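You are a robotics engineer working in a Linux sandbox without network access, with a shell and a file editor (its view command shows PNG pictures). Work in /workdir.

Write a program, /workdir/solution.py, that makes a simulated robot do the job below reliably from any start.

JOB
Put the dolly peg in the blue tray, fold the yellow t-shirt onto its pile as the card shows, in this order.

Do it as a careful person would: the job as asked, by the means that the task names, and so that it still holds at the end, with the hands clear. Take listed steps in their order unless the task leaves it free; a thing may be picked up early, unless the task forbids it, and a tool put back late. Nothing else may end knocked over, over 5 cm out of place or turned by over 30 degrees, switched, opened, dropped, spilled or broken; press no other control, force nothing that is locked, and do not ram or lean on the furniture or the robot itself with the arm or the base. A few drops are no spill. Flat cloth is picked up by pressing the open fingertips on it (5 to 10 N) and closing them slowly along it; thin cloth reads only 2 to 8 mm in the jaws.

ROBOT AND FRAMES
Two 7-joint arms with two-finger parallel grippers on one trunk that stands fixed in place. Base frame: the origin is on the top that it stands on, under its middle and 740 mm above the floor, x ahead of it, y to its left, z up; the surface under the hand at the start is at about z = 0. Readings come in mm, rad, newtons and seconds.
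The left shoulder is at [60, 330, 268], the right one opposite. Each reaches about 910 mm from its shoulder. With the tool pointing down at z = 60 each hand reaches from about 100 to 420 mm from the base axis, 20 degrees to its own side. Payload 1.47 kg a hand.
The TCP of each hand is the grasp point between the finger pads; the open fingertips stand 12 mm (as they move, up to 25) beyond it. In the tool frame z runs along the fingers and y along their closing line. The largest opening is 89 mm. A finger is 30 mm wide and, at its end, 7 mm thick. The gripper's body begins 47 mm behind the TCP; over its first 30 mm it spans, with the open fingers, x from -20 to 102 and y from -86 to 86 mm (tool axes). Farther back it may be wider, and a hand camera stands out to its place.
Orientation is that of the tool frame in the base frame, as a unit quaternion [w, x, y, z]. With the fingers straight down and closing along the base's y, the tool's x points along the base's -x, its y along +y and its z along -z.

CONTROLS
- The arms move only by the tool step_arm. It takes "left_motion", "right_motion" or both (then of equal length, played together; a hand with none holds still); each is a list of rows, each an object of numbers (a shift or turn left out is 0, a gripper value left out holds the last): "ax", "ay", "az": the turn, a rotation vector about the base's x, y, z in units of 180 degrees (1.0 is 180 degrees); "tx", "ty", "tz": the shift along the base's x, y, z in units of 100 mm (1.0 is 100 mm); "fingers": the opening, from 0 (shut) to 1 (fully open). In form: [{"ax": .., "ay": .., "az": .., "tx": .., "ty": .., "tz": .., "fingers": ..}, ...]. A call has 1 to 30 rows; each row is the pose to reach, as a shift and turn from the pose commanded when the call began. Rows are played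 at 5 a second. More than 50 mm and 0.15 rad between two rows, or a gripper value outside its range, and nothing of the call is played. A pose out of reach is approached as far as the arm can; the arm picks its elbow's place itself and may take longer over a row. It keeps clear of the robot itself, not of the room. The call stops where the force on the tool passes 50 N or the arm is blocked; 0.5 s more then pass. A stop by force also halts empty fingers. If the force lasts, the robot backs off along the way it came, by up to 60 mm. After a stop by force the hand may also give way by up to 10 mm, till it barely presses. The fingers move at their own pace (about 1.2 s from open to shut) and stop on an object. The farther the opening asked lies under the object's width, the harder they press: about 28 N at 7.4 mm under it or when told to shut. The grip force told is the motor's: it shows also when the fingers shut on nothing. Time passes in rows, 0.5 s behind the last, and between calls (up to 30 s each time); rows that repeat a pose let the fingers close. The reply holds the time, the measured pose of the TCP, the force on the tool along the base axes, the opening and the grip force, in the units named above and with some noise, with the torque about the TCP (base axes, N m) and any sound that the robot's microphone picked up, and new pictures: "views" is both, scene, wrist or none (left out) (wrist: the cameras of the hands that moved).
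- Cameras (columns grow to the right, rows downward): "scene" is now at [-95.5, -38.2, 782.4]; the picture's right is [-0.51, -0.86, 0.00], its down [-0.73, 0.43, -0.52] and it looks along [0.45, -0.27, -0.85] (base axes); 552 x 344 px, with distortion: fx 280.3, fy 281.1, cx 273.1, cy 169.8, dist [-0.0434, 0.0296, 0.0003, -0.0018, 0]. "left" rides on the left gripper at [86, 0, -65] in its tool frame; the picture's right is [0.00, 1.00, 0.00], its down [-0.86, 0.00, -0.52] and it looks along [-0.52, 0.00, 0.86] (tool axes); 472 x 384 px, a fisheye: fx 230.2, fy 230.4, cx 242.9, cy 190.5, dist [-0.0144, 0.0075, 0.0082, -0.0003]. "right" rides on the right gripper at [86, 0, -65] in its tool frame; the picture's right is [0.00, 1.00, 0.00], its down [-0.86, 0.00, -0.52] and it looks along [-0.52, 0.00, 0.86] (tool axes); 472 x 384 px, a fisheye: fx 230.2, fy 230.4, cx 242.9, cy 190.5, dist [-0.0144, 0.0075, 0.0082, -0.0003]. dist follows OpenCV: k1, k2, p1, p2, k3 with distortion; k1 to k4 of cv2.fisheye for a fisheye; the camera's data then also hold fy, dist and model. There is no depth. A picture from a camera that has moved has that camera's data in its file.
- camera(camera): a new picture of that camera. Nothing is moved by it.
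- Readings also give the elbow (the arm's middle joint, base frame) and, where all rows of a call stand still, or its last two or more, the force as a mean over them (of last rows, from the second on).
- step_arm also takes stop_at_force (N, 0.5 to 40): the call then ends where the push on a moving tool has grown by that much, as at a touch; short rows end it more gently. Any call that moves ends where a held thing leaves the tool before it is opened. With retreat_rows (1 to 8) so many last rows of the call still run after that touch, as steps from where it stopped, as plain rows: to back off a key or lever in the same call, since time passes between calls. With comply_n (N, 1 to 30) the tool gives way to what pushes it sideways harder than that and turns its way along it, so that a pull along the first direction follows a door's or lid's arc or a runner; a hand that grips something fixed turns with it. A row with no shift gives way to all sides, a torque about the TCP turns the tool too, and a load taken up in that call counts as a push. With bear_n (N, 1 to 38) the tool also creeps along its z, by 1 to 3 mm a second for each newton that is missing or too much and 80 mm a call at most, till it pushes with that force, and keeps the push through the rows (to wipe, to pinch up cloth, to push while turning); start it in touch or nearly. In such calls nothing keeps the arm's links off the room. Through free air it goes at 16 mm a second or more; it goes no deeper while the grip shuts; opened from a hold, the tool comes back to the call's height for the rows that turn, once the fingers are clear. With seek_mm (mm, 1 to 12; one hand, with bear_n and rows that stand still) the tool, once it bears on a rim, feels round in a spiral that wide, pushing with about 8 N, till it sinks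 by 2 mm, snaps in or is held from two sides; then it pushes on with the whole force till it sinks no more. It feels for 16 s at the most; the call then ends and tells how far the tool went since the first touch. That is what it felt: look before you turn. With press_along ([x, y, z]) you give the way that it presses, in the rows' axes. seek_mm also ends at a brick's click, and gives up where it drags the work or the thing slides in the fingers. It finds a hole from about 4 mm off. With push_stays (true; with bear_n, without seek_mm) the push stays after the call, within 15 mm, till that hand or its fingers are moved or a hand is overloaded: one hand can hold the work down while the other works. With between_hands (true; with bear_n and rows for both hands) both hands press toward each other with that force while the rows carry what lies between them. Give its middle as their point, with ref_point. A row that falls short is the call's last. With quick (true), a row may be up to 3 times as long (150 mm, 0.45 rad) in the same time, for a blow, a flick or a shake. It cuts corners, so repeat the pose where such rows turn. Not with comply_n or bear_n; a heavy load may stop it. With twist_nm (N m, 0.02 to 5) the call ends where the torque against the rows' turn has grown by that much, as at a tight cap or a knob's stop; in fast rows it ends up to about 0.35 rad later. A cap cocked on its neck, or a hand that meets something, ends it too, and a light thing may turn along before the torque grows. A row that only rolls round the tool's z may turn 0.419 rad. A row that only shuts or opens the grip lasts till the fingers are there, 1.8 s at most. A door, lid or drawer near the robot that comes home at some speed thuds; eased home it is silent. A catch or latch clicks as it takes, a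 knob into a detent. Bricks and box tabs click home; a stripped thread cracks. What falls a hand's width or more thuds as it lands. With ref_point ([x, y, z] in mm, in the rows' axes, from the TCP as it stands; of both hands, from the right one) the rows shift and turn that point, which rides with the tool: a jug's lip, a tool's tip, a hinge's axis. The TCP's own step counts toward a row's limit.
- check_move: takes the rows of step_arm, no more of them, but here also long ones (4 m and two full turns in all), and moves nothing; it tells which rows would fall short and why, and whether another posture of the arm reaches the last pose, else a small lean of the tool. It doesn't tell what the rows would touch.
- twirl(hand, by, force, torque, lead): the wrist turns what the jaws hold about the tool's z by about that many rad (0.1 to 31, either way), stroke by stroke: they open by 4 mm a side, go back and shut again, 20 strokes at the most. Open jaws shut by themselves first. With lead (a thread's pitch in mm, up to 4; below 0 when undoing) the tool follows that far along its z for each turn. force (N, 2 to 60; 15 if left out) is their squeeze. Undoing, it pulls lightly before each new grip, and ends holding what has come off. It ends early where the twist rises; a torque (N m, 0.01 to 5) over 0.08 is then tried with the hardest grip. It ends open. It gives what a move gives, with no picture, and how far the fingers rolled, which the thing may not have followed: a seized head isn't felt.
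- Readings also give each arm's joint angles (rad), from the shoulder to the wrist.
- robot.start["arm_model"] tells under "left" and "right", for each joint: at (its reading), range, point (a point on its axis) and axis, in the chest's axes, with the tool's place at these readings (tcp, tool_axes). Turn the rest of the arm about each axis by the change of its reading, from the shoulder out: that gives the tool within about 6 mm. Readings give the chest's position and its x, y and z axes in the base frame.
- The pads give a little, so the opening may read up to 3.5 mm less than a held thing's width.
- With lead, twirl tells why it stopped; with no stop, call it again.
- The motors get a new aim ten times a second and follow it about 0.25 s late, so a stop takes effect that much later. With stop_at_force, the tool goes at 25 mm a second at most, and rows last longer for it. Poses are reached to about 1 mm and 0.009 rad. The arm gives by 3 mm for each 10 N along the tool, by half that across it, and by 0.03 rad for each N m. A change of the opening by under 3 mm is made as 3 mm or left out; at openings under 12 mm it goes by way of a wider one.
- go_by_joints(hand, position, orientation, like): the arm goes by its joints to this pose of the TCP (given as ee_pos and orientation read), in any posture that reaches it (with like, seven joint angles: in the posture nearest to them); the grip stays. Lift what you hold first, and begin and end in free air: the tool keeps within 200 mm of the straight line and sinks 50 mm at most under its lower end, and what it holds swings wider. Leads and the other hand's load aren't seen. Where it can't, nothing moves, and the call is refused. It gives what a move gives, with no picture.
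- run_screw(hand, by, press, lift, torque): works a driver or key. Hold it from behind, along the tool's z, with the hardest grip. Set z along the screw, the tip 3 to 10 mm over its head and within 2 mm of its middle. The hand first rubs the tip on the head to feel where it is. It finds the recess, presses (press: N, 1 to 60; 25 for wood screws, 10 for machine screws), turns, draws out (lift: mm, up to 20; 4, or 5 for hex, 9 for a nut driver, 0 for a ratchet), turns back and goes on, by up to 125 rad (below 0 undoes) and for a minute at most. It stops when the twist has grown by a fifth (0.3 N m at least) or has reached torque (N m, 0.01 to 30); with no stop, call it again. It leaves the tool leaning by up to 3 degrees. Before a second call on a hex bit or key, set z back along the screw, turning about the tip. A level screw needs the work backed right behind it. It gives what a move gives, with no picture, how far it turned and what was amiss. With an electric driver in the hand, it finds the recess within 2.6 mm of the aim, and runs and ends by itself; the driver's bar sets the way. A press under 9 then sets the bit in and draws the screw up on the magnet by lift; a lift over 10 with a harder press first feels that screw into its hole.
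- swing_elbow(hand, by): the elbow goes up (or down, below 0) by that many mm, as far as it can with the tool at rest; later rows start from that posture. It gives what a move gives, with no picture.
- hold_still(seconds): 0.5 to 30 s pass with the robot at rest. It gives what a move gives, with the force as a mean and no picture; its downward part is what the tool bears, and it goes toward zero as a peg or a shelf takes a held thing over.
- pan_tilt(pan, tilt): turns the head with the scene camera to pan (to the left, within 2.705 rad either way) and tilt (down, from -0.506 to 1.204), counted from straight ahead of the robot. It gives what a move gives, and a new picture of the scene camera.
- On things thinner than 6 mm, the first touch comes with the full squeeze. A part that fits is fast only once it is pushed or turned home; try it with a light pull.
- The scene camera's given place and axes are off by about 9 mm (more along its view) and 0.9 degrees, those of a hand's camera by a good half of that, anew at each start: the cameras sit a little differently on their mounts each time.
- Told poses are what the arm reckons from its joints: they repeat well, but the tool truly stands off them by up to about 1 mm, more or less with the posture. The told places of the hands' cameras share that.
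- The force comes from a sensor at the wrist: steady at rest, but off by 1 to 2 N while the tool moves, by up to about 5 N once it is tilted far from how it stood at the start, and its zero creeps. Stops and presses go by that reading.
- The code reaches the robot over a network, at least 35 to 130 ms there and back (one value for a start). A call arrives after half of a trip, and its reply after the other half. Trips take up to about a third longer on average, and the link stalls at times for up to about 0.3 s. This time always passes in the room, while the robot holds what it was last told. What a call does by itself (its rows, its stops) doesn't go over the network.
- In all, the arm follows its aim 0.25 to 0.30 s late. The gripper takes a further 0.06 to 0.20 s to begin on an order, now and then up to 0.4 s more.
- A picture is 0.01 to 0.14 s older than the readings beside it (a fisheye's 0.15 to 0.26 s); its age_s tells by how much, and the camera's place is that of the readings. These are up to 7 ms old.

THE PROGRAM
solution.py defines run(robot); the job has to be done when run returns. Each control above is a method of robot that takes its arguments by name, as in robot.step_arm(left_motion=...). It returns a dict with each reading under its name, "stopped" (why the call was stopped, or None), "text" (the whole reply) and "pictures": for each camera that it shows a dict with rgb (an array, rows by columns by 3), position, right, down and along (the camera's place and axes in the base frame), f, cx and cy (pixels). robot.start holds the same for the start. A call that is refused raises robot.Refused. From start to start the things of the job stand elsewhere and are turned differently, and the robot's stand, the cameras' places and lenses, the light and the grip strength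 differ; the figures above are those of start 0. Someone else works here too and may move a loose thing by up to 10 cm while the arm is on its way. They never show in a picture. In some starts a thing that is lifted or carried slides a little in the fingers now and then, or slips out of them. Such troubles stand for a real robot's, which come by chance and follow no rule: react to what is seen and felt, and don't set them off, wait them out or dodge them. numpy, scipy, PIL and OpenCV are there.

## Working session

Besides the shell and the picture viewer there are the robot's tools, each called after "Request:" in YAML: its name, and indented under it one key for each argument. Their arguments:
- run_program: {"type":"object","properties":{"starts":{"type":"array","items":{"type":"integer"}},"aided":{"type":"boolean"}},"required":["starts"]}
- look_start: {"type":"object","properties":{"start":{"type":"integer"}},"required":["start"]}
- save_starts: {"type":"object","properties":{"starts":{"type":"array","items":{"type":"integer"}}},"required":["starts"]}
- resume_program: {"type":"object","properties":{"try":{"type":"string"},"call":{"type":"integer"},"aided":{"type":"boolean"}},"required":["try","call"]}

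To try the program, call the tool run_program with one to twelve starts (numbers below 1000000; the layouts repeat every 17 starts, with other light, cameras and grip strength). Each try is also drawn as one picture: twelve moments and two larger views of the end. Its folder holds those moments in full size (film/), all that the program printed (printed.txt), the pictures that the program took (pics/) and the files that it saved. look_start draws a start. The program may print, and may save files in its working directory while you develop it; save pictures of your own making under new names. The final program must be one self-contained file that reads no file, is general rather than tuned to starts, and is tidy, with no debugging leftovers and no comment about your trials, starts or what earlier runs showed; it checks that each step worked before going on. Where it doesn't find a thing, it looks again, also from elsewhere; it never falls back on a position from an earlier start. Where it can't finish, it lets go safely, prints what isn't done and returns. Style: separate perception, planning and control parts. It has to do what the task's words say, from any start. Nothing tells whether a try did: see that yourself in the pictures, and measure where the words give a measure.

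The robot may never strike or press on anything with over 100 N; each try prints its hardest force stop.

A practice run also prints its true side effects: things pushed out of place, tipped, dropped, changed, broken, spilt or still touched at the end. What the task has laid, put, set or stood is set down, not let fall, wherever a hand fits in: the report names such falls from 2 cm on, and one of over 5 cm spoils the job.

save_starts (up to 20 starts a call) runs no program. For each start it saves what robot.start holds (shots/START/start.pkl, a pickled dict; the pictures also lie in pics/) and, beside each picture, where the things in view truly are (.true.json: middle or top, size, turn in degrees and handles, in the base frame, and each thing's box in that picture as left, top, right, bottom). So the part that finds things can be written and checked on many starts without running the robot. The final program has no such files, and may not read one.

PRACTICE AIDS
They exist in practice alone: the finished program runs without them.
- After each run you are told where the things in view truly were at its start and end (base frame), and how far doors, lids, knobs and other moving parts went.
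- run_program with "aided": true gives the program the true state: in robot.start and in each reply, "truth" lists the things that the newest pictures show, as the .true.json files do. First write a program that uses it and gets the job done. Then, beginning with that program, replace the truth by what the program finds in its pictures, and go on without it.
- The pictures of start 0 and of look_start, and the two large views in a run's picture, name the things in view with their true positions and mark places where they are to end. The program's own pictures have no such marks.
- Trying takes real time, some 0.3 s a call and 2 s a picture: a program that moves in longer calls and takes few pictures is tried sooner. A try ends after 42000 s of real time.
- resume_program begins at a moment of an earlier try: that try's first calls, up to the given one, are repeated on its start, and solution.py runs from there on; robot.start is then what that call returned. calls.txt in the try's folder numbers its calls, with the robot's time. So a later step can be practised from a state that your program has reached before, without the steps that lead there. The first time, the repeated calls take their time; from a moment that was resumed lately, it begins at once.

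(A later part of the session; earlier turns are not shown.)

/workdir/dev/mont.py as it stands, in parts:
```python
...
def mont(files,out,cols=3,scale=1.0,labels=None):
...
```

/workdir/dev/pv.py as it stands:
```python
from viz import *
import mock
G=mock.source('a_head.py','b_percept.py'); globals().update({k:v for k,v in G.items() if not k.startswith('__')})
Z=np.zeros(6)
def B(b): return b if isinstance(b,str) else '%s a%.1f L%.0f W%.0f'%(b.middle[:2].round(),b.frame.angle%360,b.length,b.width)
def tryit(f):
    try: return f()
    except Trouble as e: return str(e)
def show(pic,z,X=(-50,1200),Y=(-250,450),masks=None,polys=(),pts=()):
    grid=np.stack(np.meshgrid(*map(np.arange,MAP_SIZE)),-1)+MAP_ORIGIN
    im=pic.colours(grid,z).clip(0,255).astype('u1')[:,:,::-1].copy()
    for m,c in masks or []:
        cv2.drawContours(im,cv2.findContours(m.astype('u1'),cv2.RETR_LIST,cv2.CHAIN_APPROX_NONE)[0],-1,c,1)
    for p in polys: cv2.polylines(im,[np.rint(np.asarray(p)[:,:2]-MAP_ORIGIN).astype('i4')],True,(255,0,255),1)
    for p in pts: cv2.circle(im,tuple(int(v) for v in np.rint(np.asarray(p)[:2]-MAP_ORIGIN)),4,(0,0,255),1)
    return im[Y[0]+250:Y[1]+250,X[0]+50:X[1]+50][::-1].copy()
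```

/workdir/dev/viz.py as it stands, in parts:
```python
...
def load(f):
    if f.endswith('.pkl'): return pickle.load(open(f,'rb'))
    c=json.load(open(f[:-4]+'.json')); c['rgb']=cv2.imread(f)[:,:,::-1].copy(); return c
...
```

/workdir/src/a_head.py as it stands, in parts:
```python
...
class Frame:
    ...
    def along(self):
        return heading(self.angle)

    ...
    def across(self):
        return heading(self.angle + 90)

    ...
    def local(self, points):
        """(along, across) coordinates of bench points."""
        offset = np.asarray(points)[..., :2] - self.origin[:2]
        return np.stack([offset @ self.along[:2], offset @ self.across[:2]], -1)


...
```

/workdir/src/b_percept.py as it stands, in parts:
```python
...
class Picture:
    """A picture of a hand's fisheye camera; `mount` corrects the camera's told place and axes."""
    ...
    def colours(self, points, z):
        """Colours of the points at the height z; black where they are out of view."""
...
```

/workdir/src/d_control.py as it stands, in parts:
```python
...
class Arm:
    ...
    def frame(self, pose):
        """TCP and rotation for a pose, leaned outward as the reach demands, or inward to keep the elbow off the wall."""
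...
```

Request:
run_program:
  starts: [0,1,2,3,4,5,6,7,8,9,12,13]
  aided: true

```text
start 0: the program ran to its end; ended at 103 s after 67 calls; force stops 0; side effects: none; picture: runs/010_start0/film.png
truly, at the start (base frame, mm): dolly peg middle [642.0, -356.0, 8.0], turned -111.0 degrees; dolly tray top [206.0, 18.0, 4.0], turned 109.0 degrees; yellow t-shirt middle [377.0, -259.0, 2.0], its own corners (two of the hem, then the upper outer ends) [[659.0, -213.0, 2.0], [424.0, 22.0, 2.0], [118.0, -162.0, 3.0], [475.0, -519.0, 3.0]], the middle of its top edge [234.0, -402.0, 2.0], 100% lying open; folding card middle [363.0, -704.0, 133.0], turned 128.0 degrees; blue tray middle [206.0, 18.0, 15.0], turned 109.0 degrees; folded yellow t-shirt middle [725.0, -537.0, 31.0], turned 108.0 degrees; folded yellow t-shirt middle [733.0, -542.0, 10.0], turned 106.0 degrees
truly, at the end (base frame, mm): dolly peg middle [204.0, 15.0, 12.0], turned -161.0 degrees; dolly tray top [206.0, 18.0, 4.0], turned 109.0 degrees; yellow t-shirt middle [485.0, -275.0, 7.0], its own corners (two of the hem, then the upper outer ends) [[313.0, -107.0, 5.0], [486.0, -63.0, 2.0], [694.0, -232.0, 2.0], [545.0, -361.0, 35.0]], the middle of its top edge [552.0, -455.0, 2.0], 75% lying open; folded yellow t-shirt middle [725.0, -537.0, 31.0], turned 108.0 degrees; folded yellow t-shirt middle [733.0, -542.0, 10.0], turned 106.0 degrees; blue tray middle [206.0, 18.0, 15.0], turned 109.0 degrees
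Not done: a move was refused (it found no way there; nothing moved)

start 1: the program ran to its end; ended at 101 s after 67 calls; force stops 0; side effects: none; picture: runs/010_start1/film.png
truly, at the start (base frame, mm): dolly peg middle [668.0, -346.0, 8.0], turned 178.0 degrees; dolly tray top [348.0, -30.0, 4.0], turned 130.0 degrees; yellow t-shirt middle [413.0, -294.0, 2.0], its own corners (two of the hem, then the upper outer ends) [[694.0, -248.0, 2.0], [459.0, -13.0, 2.0], [153.0, -197.0, 3.0], [510.0, -554.0, 3.0]], the middle of its top edge [269.0, -438.0, 2.0], 100% lying open; blue tray middle [348.0, -30.0, 15.0], turned 130.0 degrees; folding card middle [314.0, -692.0, 133.0], turned 138.0 degrees
truly, at the end (base frame, mm): dolly peg middle [347.0, -31.0, 12.0], turned -139.0 degrees; dolly tray top [348.0, -30.0, 4.0], turned 130.0 degrees; yellow t-shirt middle [522.0, -304.0, 7.0], its own corners (two of the hem, then the upper outer ends) [[350.0, -138.0, 5.0], [523.0, -89.0, 2.0], [737.0, -273.0, 2.0], [576.0, -388.0, 35.0]], the middle of its top edge [585.0, -489.0, 2.0], 76% lying open; folded yellow t-shirt middle [725.0, -583.0, 31.0], turned 122.0 degrees; folded yellow t-shirt middle [727.0, -583.0, 10.0], turned 119.0 degrees; blue tray middle [348.0, -30.0, 15.0], turned 130.0 degrees
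Not done: a move was refused (it found no way there; nothing moved)

start 2: the program ran to its end; ended at 72 s after 52 calls; force stops 0; side effects: kid tee is still touched; picture: runs/010_start2/film.png
truly, at the start (base frame, mm): dolly peg middle [711.0, -318.0, 8.0], turned -131.0 degrees; dolly tray top [211.0, -72.0, 4.0], turned 130.0 degrees; yellow t-shirt middle [413.0, -294.0, 2.0], its own corners (two of the hem, then the upper outer ends) [[694.0, -248.0, 2.0], [459.0, -13.0, 2.0], [153.0, -197.0, 3.0], [510.0, -554.0, 3.0]], the middle of its top edge [269.0, -438.0, 2.0], 100% lying open; folding card middle [452.0, -780.0, 133.0], turned 129.0 degrees; blue tray middle [211.0, -72.0, 15.0], turned 130.0 degrees; folded yellow t-shirt middle [687.0, -603.0, 31.0], turned 130.0 degrees; folded yellow t-shirt middle [687.0, -601.0, 10.0], turned 127.0 degrees
truly, at the end (base frame, mm): dolly peg middle [212.0, -72.0, 12.0], turned -139.0 degrees; dolly tray top [211.0, -72.0, 4.0], turned 130.0 degrees; yellow t-shirt middle [419.0, -298.0, 3.0], its own corners (two of the hem, then the upper outer ends) [[692.0, -242.0, 2.0], [464.0, -18.0, 2.0], [162.0, -208.0, 3.0], [500.0, -549.0, 2.0]], the middle of its top edge [283.0, -446.0, 2.0], 100% lying open; folding card middle [452.0, -780.0, 133.0], turned 129.0 degrees; folded yellow t-shirt middle [687.0, -603.0, 31.0], turned 130.0 degrees; folded yellow t-shirt middle [687.0, -601.0, 10.0], turned 127.0 degrees; blue tray middle [211.0, -72.0, 15.0], turned 130.0 degrees
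Not done: a move was refused (the controller broke the call off; the robot may have moved)

start 3: the program ran to its end; ended at 104 s after 67 calls; force stops 0; side effects: none; picture: runs/010_start3/film.png
truly, at the start (base frame, mm): dolly peg middle [622.0, -398.0, 8.0], turned -128.0 degrees; dolly tray top [297.0, 28.0, 4.0], turned 142.0 degrees; yellow t-shirt middle [413.0, -294.0, 2.0], its own corners (two of the hem, then the upper outer ends) [[694.0, -248.0, 2.0], [459.0, -13.0, 2.0], [153.0, -197.0, 3.0], [510.0, -554.0, 3.0]], the middle of its top edge [269.0, -438.0, 2.0], 100% lying open; blue tray middle [297.0, 28.0, 15.0], turned 142.0 degrees; folded yellow t-shirt middle [735.0, -554.0, 31.0], turned 130.0 degrees; folding card middle [478.0, -796.0, 133.0], turned 123.0 degrees; folded yellow t-shirt middle [735.0, -552.0, 10.0], turned 127.0 degrees
truly, at the end (base frame, mm): dolly peg middle [296.0, 26.0, 12.0], turned -127.0 degrees; dolly tray top [297.0, 28.0, 4.0], turned 142.0 degrees; yellow t-shirt middle [488.0, -275.0, 6.0], its own corners (two of the hem, then the upper outer ends) [[322.0, -108.0, 4.0], [485.0, -68.0, 2.0], [704.0, -240.0, 1.0], [543.0, -358.0, 39.0]], the middle of its top edge [551.0, -456.0, 2.0], 75% lying open; folded yellow t-shirt middle [735.0, -554.0, 31.0], turned 130.0 degrees; folded yellow t-shirt middle [735.0, -552.0, 10.0], turned 127.0 degrees; blue tray middle [297.0, 28.0, 15.0], turned 142.0 degrees
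Not done: a move was refused (it found no way there; nothing moved)

start 4: the program ran to its end; ended at 195 s after 130 calls; force stops 0; side effects: kid tee is still touched; picture: runs/010_start4/film.png
truly, at the start (base frame, mm): dolly peg middle [665.0, -393.0, 8.0], turned -126.0 degrees; dolly tray top [212.0, -28.0, 4.0], turned 141.0 degrees; yellow t-shirt middle [413.0, -294.0, 2.0], its own corners (two of the hem, then the upper outer ends) [[694.0, -248.0, 2.0], [459.0, -13.0, 2.0], [153.0, -197.0, 3.0], [510.0, -554.0, 3.0]], the middle of its top edge [269.0, -438.0, 2.0], 100% lying open; folding card middle [465.0, -758.0, 133.0], turned 134.0 degrees; blue tray middle [212.0, -28.0, 15.0], turned 141.0 degrees
truly, at the end (base frame, mm): dolly peg middle [209.0, -31.0, 12.0], turned -129.0 degrees; dolly tray top [212.0, -28.0, 4.0], turned 141.0 degrees; yellow t-shirt middle [482.0, -287.0, 168.0], its own corners (two of the hem, then the upper outer ends) [[457.0, -272.0, 86.0], [487.0, -329.0, 48.0], [448.0, -219.0, 165.0], [513.0, -314.0, 103.0]], the middle of its top edge [467.0, -298.0, 42.0], 9% lying open; blue tray middle [212.0, -28.0, 15.0], turned 141.0 degrees
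Not done: a hand could not follow its way

start 5: the program ran to its end; ended at 81 s after 52 calls; force stops 0; side effects: kid tee is still touched; picture: runs/010_start5/film.png
truly, at the start (base frame, mm): dolly peg middle [650.0, -437.0, 8.0], turned -120.0 degrees; dolly tray top [205.0, -67.0, 4.0], turned 133.0 degrees; yellow t-shirt middle [413.0, -294.0, 2.0], its own corners (two of the hem, then the upper outer ends) [[694.0, -248.0, 2.0], [459.0, -13.0, 2.0], [153.0, -197.0, 3.0], [510.0, -554.0, 3.0]], the middle of its top edge [269.0, -438.0, 2.0], 100% lying open; folding card middle [341.0, -692.0, 133.0], turned 134.0 degrees; blue tray middle [205.0, -67.0, 15.0], turned 133.0 degrees
truly, at the end (base frame, mm): dolly peg middle [202.0, -69.0, 12.0], turned -136.0 degrees; dolly tray top [205.0, -67.0, 4.0], turned 133.0 degrees; yellow t-shirt middle [418.0, -298.0, 3.0], its own corners (two of the hem, then the upper outer ends) [[689.0, -238.0, 2.0], [462.0, -18.0, 2.0], [160.0, -209.0, 3.0], [500.0, -549.0, 2.0]], the middle of its top edge [282.0, -447.0, 2.0], 100% lying open; folding card middle [341.0, -692.0, 133.0], turned 134.0 degrees; folded yellow t-shirt middle [760.0, -553.0, 31.0], turned 152.0 degrees; folded yellow t-shirt middle [767.0, -557.0, 10.0], turned 149.0 degrees
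Not done: a move was refused (the controller broke the call off; the robot may have moved)

start 6: the program ran to its end; ended at 102 s after 67 calls; force stops 0; side effects: none; picture: runs/010_start6/film.png
truly, at the start (base frame, mm): dolly peg middle [729.0, -387.0, 8.0], turned -127.0 degrees; dolly tray top [202.0, -37.0, 4.0], turned 167.0 degrees; yellow t-shirt middle [413.0, -294.0, 2.0], its own corners (two of the hem, then the upper outer ends) [[694.0, -248.0, 2.0], [459.0, -13.0, 2.0], [153.0, -197.0, 3.0], [510.0, -554.0, 3.0]], the middle of its top edge [269.0, -438.0, 2.0], 100% lying open; folding card middle [468.0, -789.0, 133.0], turned 139.0 degrees; blue tray middle [202.0, -37.0, 15.0], turned 167.0 degrees; folded yellow t-shirt middle [752.0, -619.0, 31.0], turned 163.0 degrees; folded yellow t-shirt middle [753.0, -616.0, 10.0], turned 160.0 degrees
truly, at the end (base frame, mm): dolly peg middle [200.0, -40.0, 12.0], turned -103.0 degrees; dolly tray top [202.0, -37.0, 4.0], turned 167.0 degrees; yellow t-shirt middle [487.0, -277.0, 7.0], its own corners (two of the hem, then the upper outer ends) [[325.0, -117.0, 5.0], [487.0, -71.0, 2.0], [696.0, -232.0, 1.0], [537.0, -365.0, 39.0]], the middle of its top edge [555.0, -456.0, 2.0], 75% lying open; folded yellow t-shirt middle [752.0, -619.0, 31.0], turned 163.0 degrees; folded yellow t-shirt middle [753.0, -616.0, 10.0], turned 160.0 degrees
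Not done: a move was refused (it found no way there; nothing moved)

start 7: the program ran to its end; ended at 203 s after 140 calls; force stops 0; side effects: none; picture: runs/010_start7/film.png
truly, at the start (base frame, mm): dolly peg middle [662.0, -327.0, 8.0], turned -173.0 degrees; dolly tray top [266.0, 59.0, 4.0], turned 153.0 degrees; yellow t-shirt middle [377.0, -259.0, 2.0], its own corners (two of the hem, then the upper outer ends) [[659.0, -213.0, 2.0], [424.0, 23.0, 2.0], [118.0, -162.0, 3.0], [475.0, -519.0, 3.0]], the middle of its top edge [234.0, -402.0, 2.0], 100% lying open; blue tray middle [266.0, 59.0, 15.0], turned 153.0 degrees; folding card middle [360.0, -714.0, 133.0], turned 143.0 degrees; folded yellow t-shirt middle [746.0, -534.0, 31.0], turned 161.0 degrees; folded yellow t-shirt middle [748.0, -531.0, 10.0], turned 159.0 degrees
truly, at the end (base frame, mm): dolly peg middle [264.0, 56.0, 12.0], turned -116.0 degrees; dolly tray top [266.0, 59.0, 4.0], turned 153.0 degrees; yellow t-shirt middle [739.0, -517.0, 56.0], its own corners (two of the hem, then the upper outer ends) [[749.0, -608.0, 47.0], [657.0, -609.0, 52.0], [801.0, -555.0, 65.0], [667.0, -542.0, 57.0]], the middle of its top edge [685.0, -612.0, 43.0], 25% lying open; folded yellow t-shirt middle [746.0, -533.0, 31.0], turned 161.0 degrees; folded yellow t-shirt middle [748.0, -531.0, 10.0], turned 159.0 degrees; blue tray middle [266.0, 59.0, 15.0], turned 153.0 degrees; folding card middle [360.0, -714.0, 133.0], turned 143.0 degrees

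start 8: the simulator could not run this start; take another

start 9: the simulator could not run this start; take another

start 12: the simulator could not run this start; take another

start 13: the program ran to its end; ended at 82 s after 55 calls; force stops 0; side effects: kid tee is still touched; picture: runs/010_start13/film.png
truly, at the start (base frame, mm): dolly peg middle [600.0, -334.0, 8.0], turned -145.0 degrees; dolly tray top [236.0, 24.0, 4.0], turned 117.0 degrees; yellow t-shirt middle [377.0, -259.0, 2.0], its own corners (two of the hem, then the upper outer ends) [[659.0, -213.0, 2.0], [424.0, 22.0, 2.0], [118.0, -162.0, 3.0], [475.0, -519.0, 3.0]], the middle of its top edge [234.0, -402.0, 2.0], 100% lying open; folding card middle [370.0, -722.0, 133.0], turned 133.0 degrees; blue tray middle [236.0, 24.0, 15.0], turned 117.0 degrees; folded yellow t-shirt middle [708.0, -550.0, 31.0], turned 103.0 degrees; folded yellow t-shirt middle [715.0, -554.0, 10.0], turned 100.0 degrees
truly, at the end (base frame, mm): dolly peg middle [213.0, 55.0, 12.0], turned -164.0 degrees; dolly tray top [215.0, 56.0, 4.0], turned 105.0 degrees; yellow t-shirt middle [383.0, -264.0, 3.0], its own corners (two of the hem, then the upper outer ends) [[655.0, -204.0, 2.0], [426.0, 16.0, 2.0], [125.0, -176.0, 2.0], [465.0, -514.0, 2.0]], the middle of its top edge [247.0, -413.0, 2.0], 100% lying open; folding card middle [370.0, -722.0, 133.0], turned 133.0 degrees; folded yellow t-shirt middle [708.0, -550.0, 31.0], turned 103.0 degrees; folded yellow t-shirt middle [715.0, -554.0, 10.0], turned 100.0 degrees
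Not done: a move was refused (the controller broke the call off; the robot may have moved)
```

View /workdir/runs/010_start7/film.png

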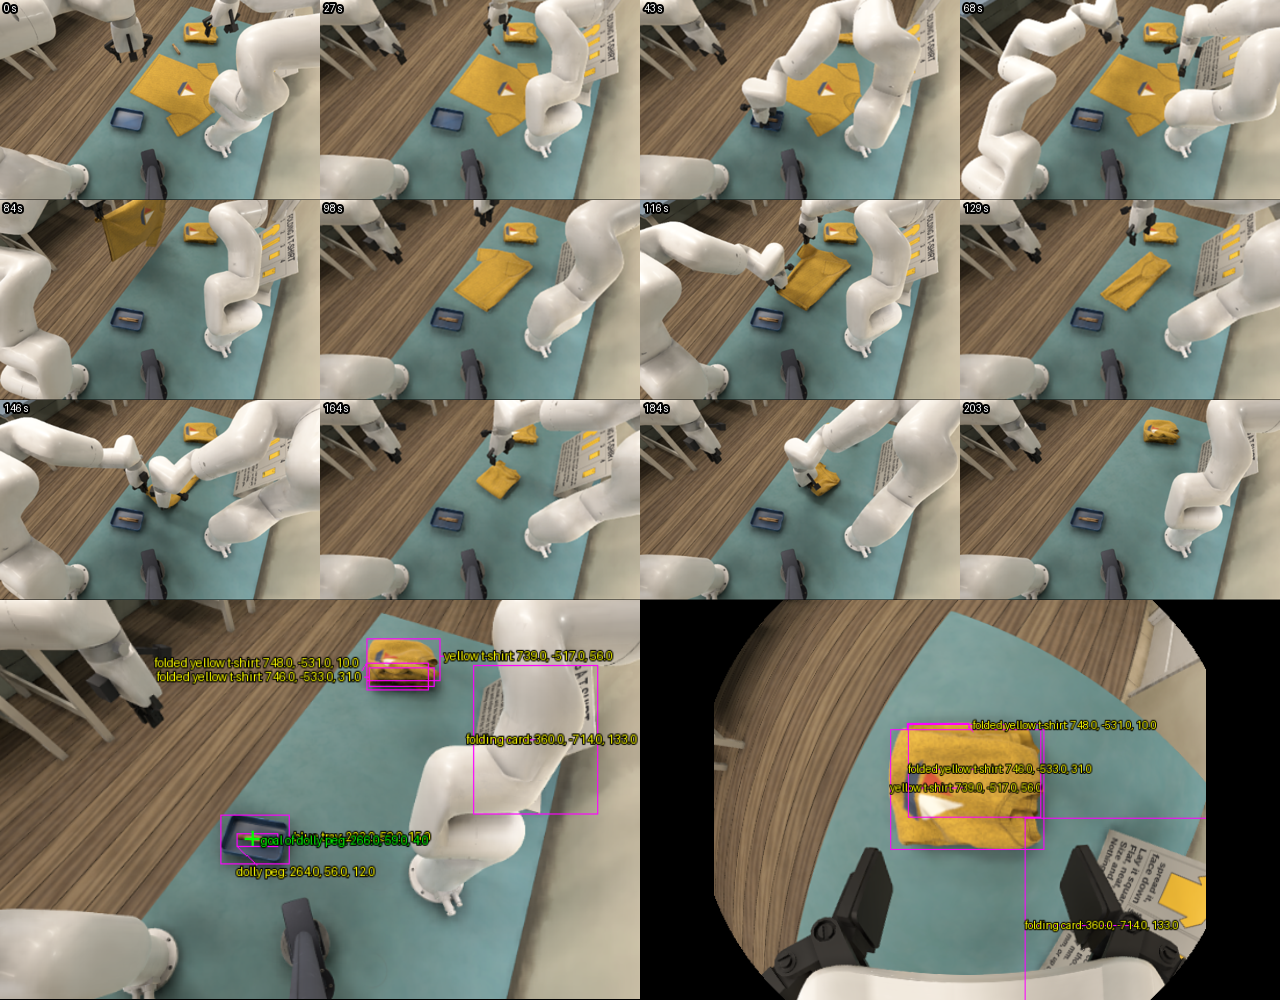

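```bash
cd /workdir/runs; for s in 0 1 3 6; do echo "--- $s"; grep -v "pic " 010_start$s/log.txt | tail -7 | cut -c1-200; done; echo; grep -v "pic \|truth" 010_start4/log.txt | tail -42| cut -c1-250;  for s in 8 9 12; do tail -2 010_start$s/log.txt | cut -c1-200; done; grep -h "fit_mount\|find_shirt\|height_of" 010_*/log.txt
```

```text
--- 0
== fold_side Box(F(300,176 a-15.0) mid [514. 119.] L443 W184 top6)
  jump #62 t=96.8 real=1399 l [200 480 250] F[0 0 0] w30.4 q7=-0.47 eY284 | r [546 236 290] F[0 0 0] w30.4 q7=-0.29 eY-127
  step #63 t=98.4 real=1404 l [200 480 250] F[0 0 0] w30.4 q7=-0.47 eY284 | r [546 236 289] F[0 0 0] w88.8 q7=-0.29 eY-127
      truth [[297, 146, 5], [388, 299, 2], [655, 327, 2], [641, 130, 35], [712, 69, 2]] top 38.0
    find_half_folded -> Half(F(292,80 a-15.4) corner [204. 305.] tip [274. 339.])
  jump #66 t=103.0 real=1419 l [200 480 250] F[0 0 0] w30.4 q7=-0.47 eY284 | r [639 328 111] F[0 0 0] w88.8 q7=1.22 eY-11
  jump #67 t=103.0 real=1420 l [200 480 250] F[0 0 0] w30.4 q7=-0.47 eY284 | r [639 328 111] F[0 0 0] w88.8 q7=1.22 eY-11
--- 1
== fold_side Box(F(344,176 a-15.0) mid [558. 119.] L444 W183 top6)
  jump #62 t=95.6 real=1386 l [200 480 250] F[0 0 1] w29.6 q7=-0.48 eY284 | r [590 236 291] F[0 0 0] w30.0 q7=-0.36 eY-109
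  step #63 t=97.2 real=1391 l [200 480 250] F[0 0 1] w29.6 q7=-0.48 eY284 | r [590 236 290] F[0 0 0] w88.8 q7=-0.36 eY-109
      truth [[345, 150, 5], [433, 307, 2], [714, 328, 2], [682, 133, 35], [759, 68, 2]] top 39.0
    find_half_folded -> Half(F(328,75 a-14.0) corner [237. 327.] tip [299. 342.])
  jump #66 t=101.0 real=1404 l [200 480 250] F[0 0 1] w29.6 q7=-0.48 eY284 | r [695 329 111] F[0 0 0] w88.8 q7=1.13 eY1
  jump #67 t=101.0 real=1405 l [200 480 250] F[0 0 1] w29.6 q7=-0.48 eY284 | r [695 329 111] F[0 0 0] w88.8 q7=1.13 eY1
--- 3
== fold_side Box(F(300,176 a-15.0) mid [516. 118.] L447 W184 top6)
  jump #62 t=97.6 real=1575 l [200 480 250] F[0 0 0] w29.7 q7=-0.48 eY284 | r [547 236 290] F[-1  0  0] w30.0 q7=-0.30 eY-125
  step #63 t=99.5 real=1580 l [200 480 250] F[0 0 0] w29.7 q7=-0.48 eY284 | r [548 236 290] F[0 0 0] w88.3 q7=-0.29 eY-125
      truth [[304, 151, 4], [391, 295, 2], [668, 328, 1], [637, 131, 39], [712, 67, 2]] top 39.0
    find_half_folded -> Half(F(284,78 a-15.7) corner [215. 321.] tip [292. 350.])
  jump #66 t=103.6 real=1594 l [201 480 250] F[0 0 0] w29.7 q7=-0.48 eY284 | r [654 332 111] F[0 0 0] w88.3 q7=1.21 eY-5
  jump #67 t=103.6 real=1595 l [201 480 250] F[0 0 0] w29.7 q7=-0.48 eY284 | r [654 332 111] F[0 0 0] w88.3 q7=1.21 eY-5
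--- 6
== fold_side Box(F(304,176 a-15.0) mid [519. 118.] L447 W185 top6)
  jump #62 t=96.5 real=1417 l [200 480 250] F[0 0 0] w30.3 q7=-0.48 eY284 | r [551 236 290] F[0 0 0] w30.3 q7=-0.30 eY-125
  step #63 t=98.1 real=1422 l [200 480 250] F[0 0 0] w30.3 q7=-0.48 eY284 | r [551 235 290] F[0 0 0] w88.8 q7=-0.30 eY-125
      truth [[313, 147, 5], [395, 294, 2], [656, 328, 1], [638, 122, 39], [715, 70, 2]] top 39.0
    find_half_folded -> Half(F(300,61 a-13.6) corner [197. 323.] tip [272. 348.])
  jump #66 t=101.8 real=1434 l [200 480 250] F[0 0 0] w30.3 q7=-0.48 eY284 | r [640 330 110] F[0 0 0] w88.8 q7=1.19 eY-9
  jump #67 t=101.8 real=1435 l [200 480 250] F[0 0 0] w30.3 q7=-0.48 eY284 | r [640 330 110] F[0 0 0] w88.8 q7=1.19 eY-9

  bear #70 t=109.8 real=1730 l [323 295   3] F[-1  0  7] w3.2 q7=-0.26 eY286 | r [643 339   3] F[-2 -1  7] w1.6 q7=1.19 eY18
  step #71 t=112.1 real=1787 l [315 278  28] F[0 0 0] w2.9 q7=-0.08 eY268 | r [625 274 100] F[0 0 0] w1.6 q7=1.12 eY-55
  step #73 t=114.8 real=1850 l [302 214  20] F[0 0 0] w2.9 q7=0.42 eY225 | r [567  25  25] F[0 0 0] w1.6 q7=0.44 eY-170
  step #75 t=117.3 real=1893 l [295 193 100] F[0 0 0] w16.0 q7=0.37 eY236 | r [561   4 106] F[0 0 0] w15.7 q7=0.68 eY-213
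  jump #77 t=119.9 real=1902 l [200 480 250] F[0 0 0] w16.0 q7=-0.48 eY284 | r [561   4 106] F[0 0 0] w15.7 q7=0.68 eY-212
== fold_hem Box(F(286,169 a-13.5) mid [502. 117.] L445 W183 top6)
  jump #78 t=122.7 real=1909 l [201 479 250] F[0 0 0] w16.0 q7=-0.48 eY284 | r [510 149 250] F[0 0 0] w15.7 q7=-0.36 eY-203
  step #79 t=124.5 real=1914 l [201 479 250] F[0 0 0] w16.0 q7=-0.48 eY284 | r [510 149 250] F[0 0 0] w88.8 q7=-0.36 eY-202
    find_folded -> Box(F(286,168 a-13.3) mid [499. 117.] L436 W172 top6)
  jump #82 t=129.9 real=1932 l [201 479 250] F[0 0 0] w16.0 q7=-0.48 eY284 | r [279  98 115] F[0 0 0] w88.8 q7=2.67 eY-221
  jump #83 t=132.5 real=1938 l [312 232 115] F[0 0 0] w16.0 q7=1.15 eY282 | r [279  99 115] F[0 0 0] w88.8 q7=2.68 eY-222
  step #84 t=134.2 real=1959 l [311 233  10] F[0 0 1] w30.1 q7=1.05 eY282 | r [279  99   7] F[1 0 1] w29.6 q7=2.69 eY-175
  bear #88 t=142.1 real=2205 l [313 233   6] F[0 0 7] w2.9 q7=1.04 eY282 | r [280 100   5] F[ 0 -1  8] w4.8 q7=2.69 eY-172
  step #89 t=143.0 real=2235 l [311 231  41] F[0 0 0] w2.9 q7=1.08 eY281 | r [282  96  39] F[0 0 0] w4.8 q7=2.68 eY-197
  step #93 t=144.6 real=2280 l [242 250 104] F[0 0 0] w2.9 q7=1.07 eY280 | r [210 115 103] F[0 0 0] w4.8 q7=2.65 eY-223
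  step #97 t=148.6 real=2411 l [564 173  35] F[0 0 0] w2.9 q7=1.22 eY266 | r [532  39  29] F[0 0 0] w4.5 q7=2.60 eY-166
  step #101 t=152.0 real=2516 l [576 170 113] F[0 0 0] w17.6 q7=1.23 eY267 | r [545  36 111] F[0 0 0] w17.6 q7=2.59 eY-204
  jump #105 t=155.7 real=2531 l [201 480 250] F[0 0 0] w17.6 q7=-0.48 eY283 | r [545  36 111] F[0 0 0] w17.6 q7=2.59 eY-204
== stack Box(F(364,149 a-13.3) mid [476. 123.] L231 W172 top10)
  jump #106 t=159.8 real=2544 l [201 480 250] F[0 0 0] w17.6 q7=-0.48 eY283 | r [478 127 170] F[0 0 0] w17.6 q7=-0.32 eY-216
  step #107 t=161.8 real=2549 l [201 480 250] F[0 0 0] w17.6 q7=-0.48 eY283 | r [478 127 170] F[0 0 0] w88.8 q7=-0.32 eY-216
    find_folded -> Box(F(384,123 a-8.7) mid [493. 107.] L220 W186 top10)
  jump #110 t=164.8 real=2561 l [201 480 250] F[0 0 0] w17.6 q7=-0.48 eY283 | r [675 150 280] F[0 0 0] w88.8 q7=-0.87 eY-124
    find_printed -> Box(F(917,315 a-89.3) mid [918. 208.] L215 W185 top35) [911.4 278.8   0. ]
  jump #113 t=168.2 real=2571 l [201 480 250] F[0 0 0] w17.6 q7=-0.48 eY283 | r [813 294 277] F[0 0 0] w88.8 q7=0.27 eY-64
  jump #116 t=170.6 real=2578 l [201 479 250] F[0 0 0] w17.6 q7=-0.48 eY283 | r [880 182 277] F[0 0 0] w88.8 q7=-0.00 eY-103
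    find_printed -> Box(F(924,320 a-88.0) mid [928. 208.] L223 W177 top35) [917.2 277.9   0. ]
    find_printed -> Box(F(924,310 a-88.2) mid [927. 202.] L216 W177 top35) [915.2 275.8   0. ]
    height_of -> 33.26867964001387
    find_printed -> Box(F(924,312 a-88.3) mid [927. 202.] L221 W181 top27) [915.3 277.5   0. ]
  jump #119 t=176.4 real=2598 l [200 480 250] F[0 0 0] w17.6 q7=-0.48 eY284 | r [398 121 112] F[0 0 0] w88.8 q7=3.05 eY-211
  step #120 t=179.4 real=2634 l [200 480 250] F[0 0 0] w17.6 q7=-0.48 eY284 | r [400 121   8] F[ 1 -2  7] w40.3 q7=2.38 eY-89
  bear #123 t=187.1 real=2953 l [200 480 250] F[0 0 0] w17.6 q7=-0.48 eY284 | r [399 122   9] F[2 0 7] w7.2 q7=2.38 eY-90
  step #124 t=188.1 real=2979 l [200 480 250] F[0 0 0] w17.6 q7=-0.48 eY284 | r [398 120  44] F[0 0 0] w6.1 q7=2.52 eY-100
  step #127 t=192.4 real=3100 l [200 480 250] F[0 0 0] w17.6 q7=-0.48 eY284 | r [548 137 258] F[ 0  0 -1] w4.8 q7=3.06 eY106
     > right hand out of reach, approached as far as the arm can: row 14 (row 14: joint 7 at its end (1 is at the shoulder); short by 17.0 mm and 0.122 rad)
  step #128 t=193.2 real=3124 l [200 480 250] F[0 0 0] w17.6 q7=-0.48 eY284 | r [548 137 258] F[ 0  0 -1] w4.8 q7=3.06 eY105
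     > right hand out of reach, approached as far as the arm can: row 1 (row 1: joint 7 at its end (1 is at the shoulder); short by 18.0 mm and 0.14 rad)
  step #129 t=194.0 real=3150 l [200 480 250] F[0 0 0] w17.6 q7=-0.48 eY284 | r [548 137 257] F[ 0  0 -1] w4.8 q7=3.06 eY105
     > right hand out of reach, approached as far as the arm can: row 1 (row 1: joint 7 at its end (1 is at the shoulder); short by 18.0 mm and 0.14 rad)
  step #130 t=194.8 real=3176 l [200 480 250] F[0 0 0] w17.6 q7=-0.48 eY284 | r [548 137 257] F[ 0  0 -1] w4.8 q7=3.06 eY105
     > right hand out of reach, approached as far as the arm can: row 1 (row 1: joint 7 at its end (1 is at the shoulder); short by 18.0 mm and 0.14 rad)
    pic 14_turn_over_scene #51
      truth [[617, 315, 2], [284, 315, 2], [198, -31, 3], [703, -31, 3], [450, -119, 2]] top 7.0
    pic 14_turn_over_scene #51
      truth [[666, 315, 2], [334, 315, 2], [247, -31, 3], [752, -31, 3], [500, -120, 2]] top 7.0
    pic 14_turn_over_scene #51
      truth [[617, 315, 2], [284, 315, 2], [198, -31, 3], [703, -31, 3], [450, -119, 2]] top 7.0
    fit_mount -> [ 3.2 -1.2 -0.4  0.1 -0.3  0.5]
    height_of -> 32.90577537369911
    find_shirt -> F(450,315 a-89.6) {'length': 443, 'width': 329, 'shoulder': 419}
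    fit_mount -> [ 1.  -0.8  4.2 -0.2 -0.3  0.7]
    height_of -> 32.142751293861494
    find_shirt -> F(496,314 a-89.3) {'length': 444, 'width': 329, 'shoulder': 419}
    fit_mount -> [-1.9 -3.5  2.   0.1 -0.3  0.1]
    height_of -> 32.69932506818155
    find_shirt -> F(451,314 a-89.8) {'length': 445, 'width': 330, 'shoulder': 421}
    fit_mount -> [-4.2  3.6 -6.1  0.4  0.4  0.7]
    height_of -> 33.957854690809704
    find_shirt -> F(449,314 a-89.2) {'length': 446, 'width': 330, 'shoulder': 421}
    fit_mount -> [ -0.6  -0.2 -11.4   0.1  -0.7   0.7]
    height_of -> 31.597363411624904
    find_shirt -> F(498,316 a-89.0) {'length': 444, 'width': 329, 'shoulder': 420}
    fit_mount -> [ 3.2 -5.2  5.4  0.  -0.2  1.1]
    height_of -> 35.16894152560895
    find_shirt -> F(500,317 a-89.7) {'length': 447, 'width': 331, 'shoulder': 422}
    fit_mount -> [ 0.9 -3.  -2.6  0.3 -0.1  0.9]
    height_of -> 32.88102915482181
    find_shirt -> F(496,315 a-89.1) {'length': 445, 'width': 330, 'shoulder': 420}
    height_of -> 33.26867964001387
    fit_mount -> [ 6.1  1.6  5.4 -0.2 -0.6  1. ]
    height_of -> 34.01231107493223
    find_shirt -> F(497,315 a-88.9) {'length': 446, 'width': 330, 'shoulder': 421}
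    fit_mount -> [-1.8 -3.5  2.9  0.6  0.2  0.8]
    height_of -> 33.18117227504991
    find_shirt -> F(498,315 a-88.8) {'length': 447, 'width': 331, 'shoulder': 422}
    fit_mount -> [-4.9 -1.5  1.2 -0.2 -0.3  0.6]
    height_of -> 32.9450366694948
    find_shirt -> F(447,314 a-88.9) {'length': 445, 'width': 330, 'shoulder': 420}
    height_of -> 31.42572953267676
    fit_mount -> [ 0.6 -6.4 -7.2  0.  -0.1  0.7]
    height_of -> 32.11118872696313
    find_shirt -> F(449,315 a-89.6) {'length': 444, 'width': 329, 'shoulder': 420}
    fit_mount -> [ 3.8  4.2  2.4  0.7 -0.4  0.9]
    height_of -> 35.05611602563147
    find_shirt -> F(496,315 a-88.8) {'length': 446, 'width': 331, 'shoulder': 422}
```

```bash
cd /workdir/dev; cat > rv.py <<'EOF'
from pv import *
def pics(run,s,pat): return sorted(glob.glob(f'/workdir/runs/{run:03d}_start{s}/*{pat}.pkl'))
def P_(f):
    c=load(f); return Picture(c,c['mount'] if c['mount'] is not None else Z)
def grid(im,X,Y,step=50):
    o=im.copy()
    for x in range(-500,1500,step): cv2.line(o,(x-X[0],0),(x-X[0],o.shape[0]),(255,255,255),1)
    for y in range(-500,1500,step): cv2.line(o,(0,Y[1]-1-y),(o.shape[1],Y[1]-1-y),(255,255,255),1)
    return cv2.addWeighted(im,.88,o,.12,0)
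def top(f,z=4,X=(230,800),Y=(-50,400),**k): return grid(show(P_(f),z,X,Y,**k),X,Y)
def raw(f): return load(f)['rgb'][:,:,::-1].copy()
def inframe(f,frame,z,A=(-40,270),C=(-140,140),res=.5,boxes=()):
    """view in a frame: columns = along, rows = -across"""
    a,c=np.meshgrid(np.arange(*A,res),np.arange(C[1],C[0],-res))
    pts=frame.origin[:2]+a[...,None]*frame.along[:2]+c[...,None]*frame.across[:2]
    im=P_(f).colours(pts,z).clip(0,255).astype('u1')[:,:,::-1].copy()
    for b,col in boxes:
        l=frame.local(b.corners); cv2.polylines(im,[np.rint(np.c_[(l[:,0]-A[0])/res,(C[1]-l[:,1])/res]).astype('i4')],True,col,1)
    return im
EOF
cat > t.py <<'EOF'
from rv import *
ims=[];lab=[]
for s in (0,1,3,6,4,7):
    ims.append(top(pics(10,s,'_fold_side')[0])); lab.append(s)
for s in (4,7):
    ims.append(top(pics(10,s,'_fold_hem')[0])); lab.append(s)
ims.append(top(pics(10,4,'_stack')[0],10)); lab.append(4)
mont(ims,'m1.png',3,labels=lab)
EOF
python3 t.py
```

```text
(no output)
```

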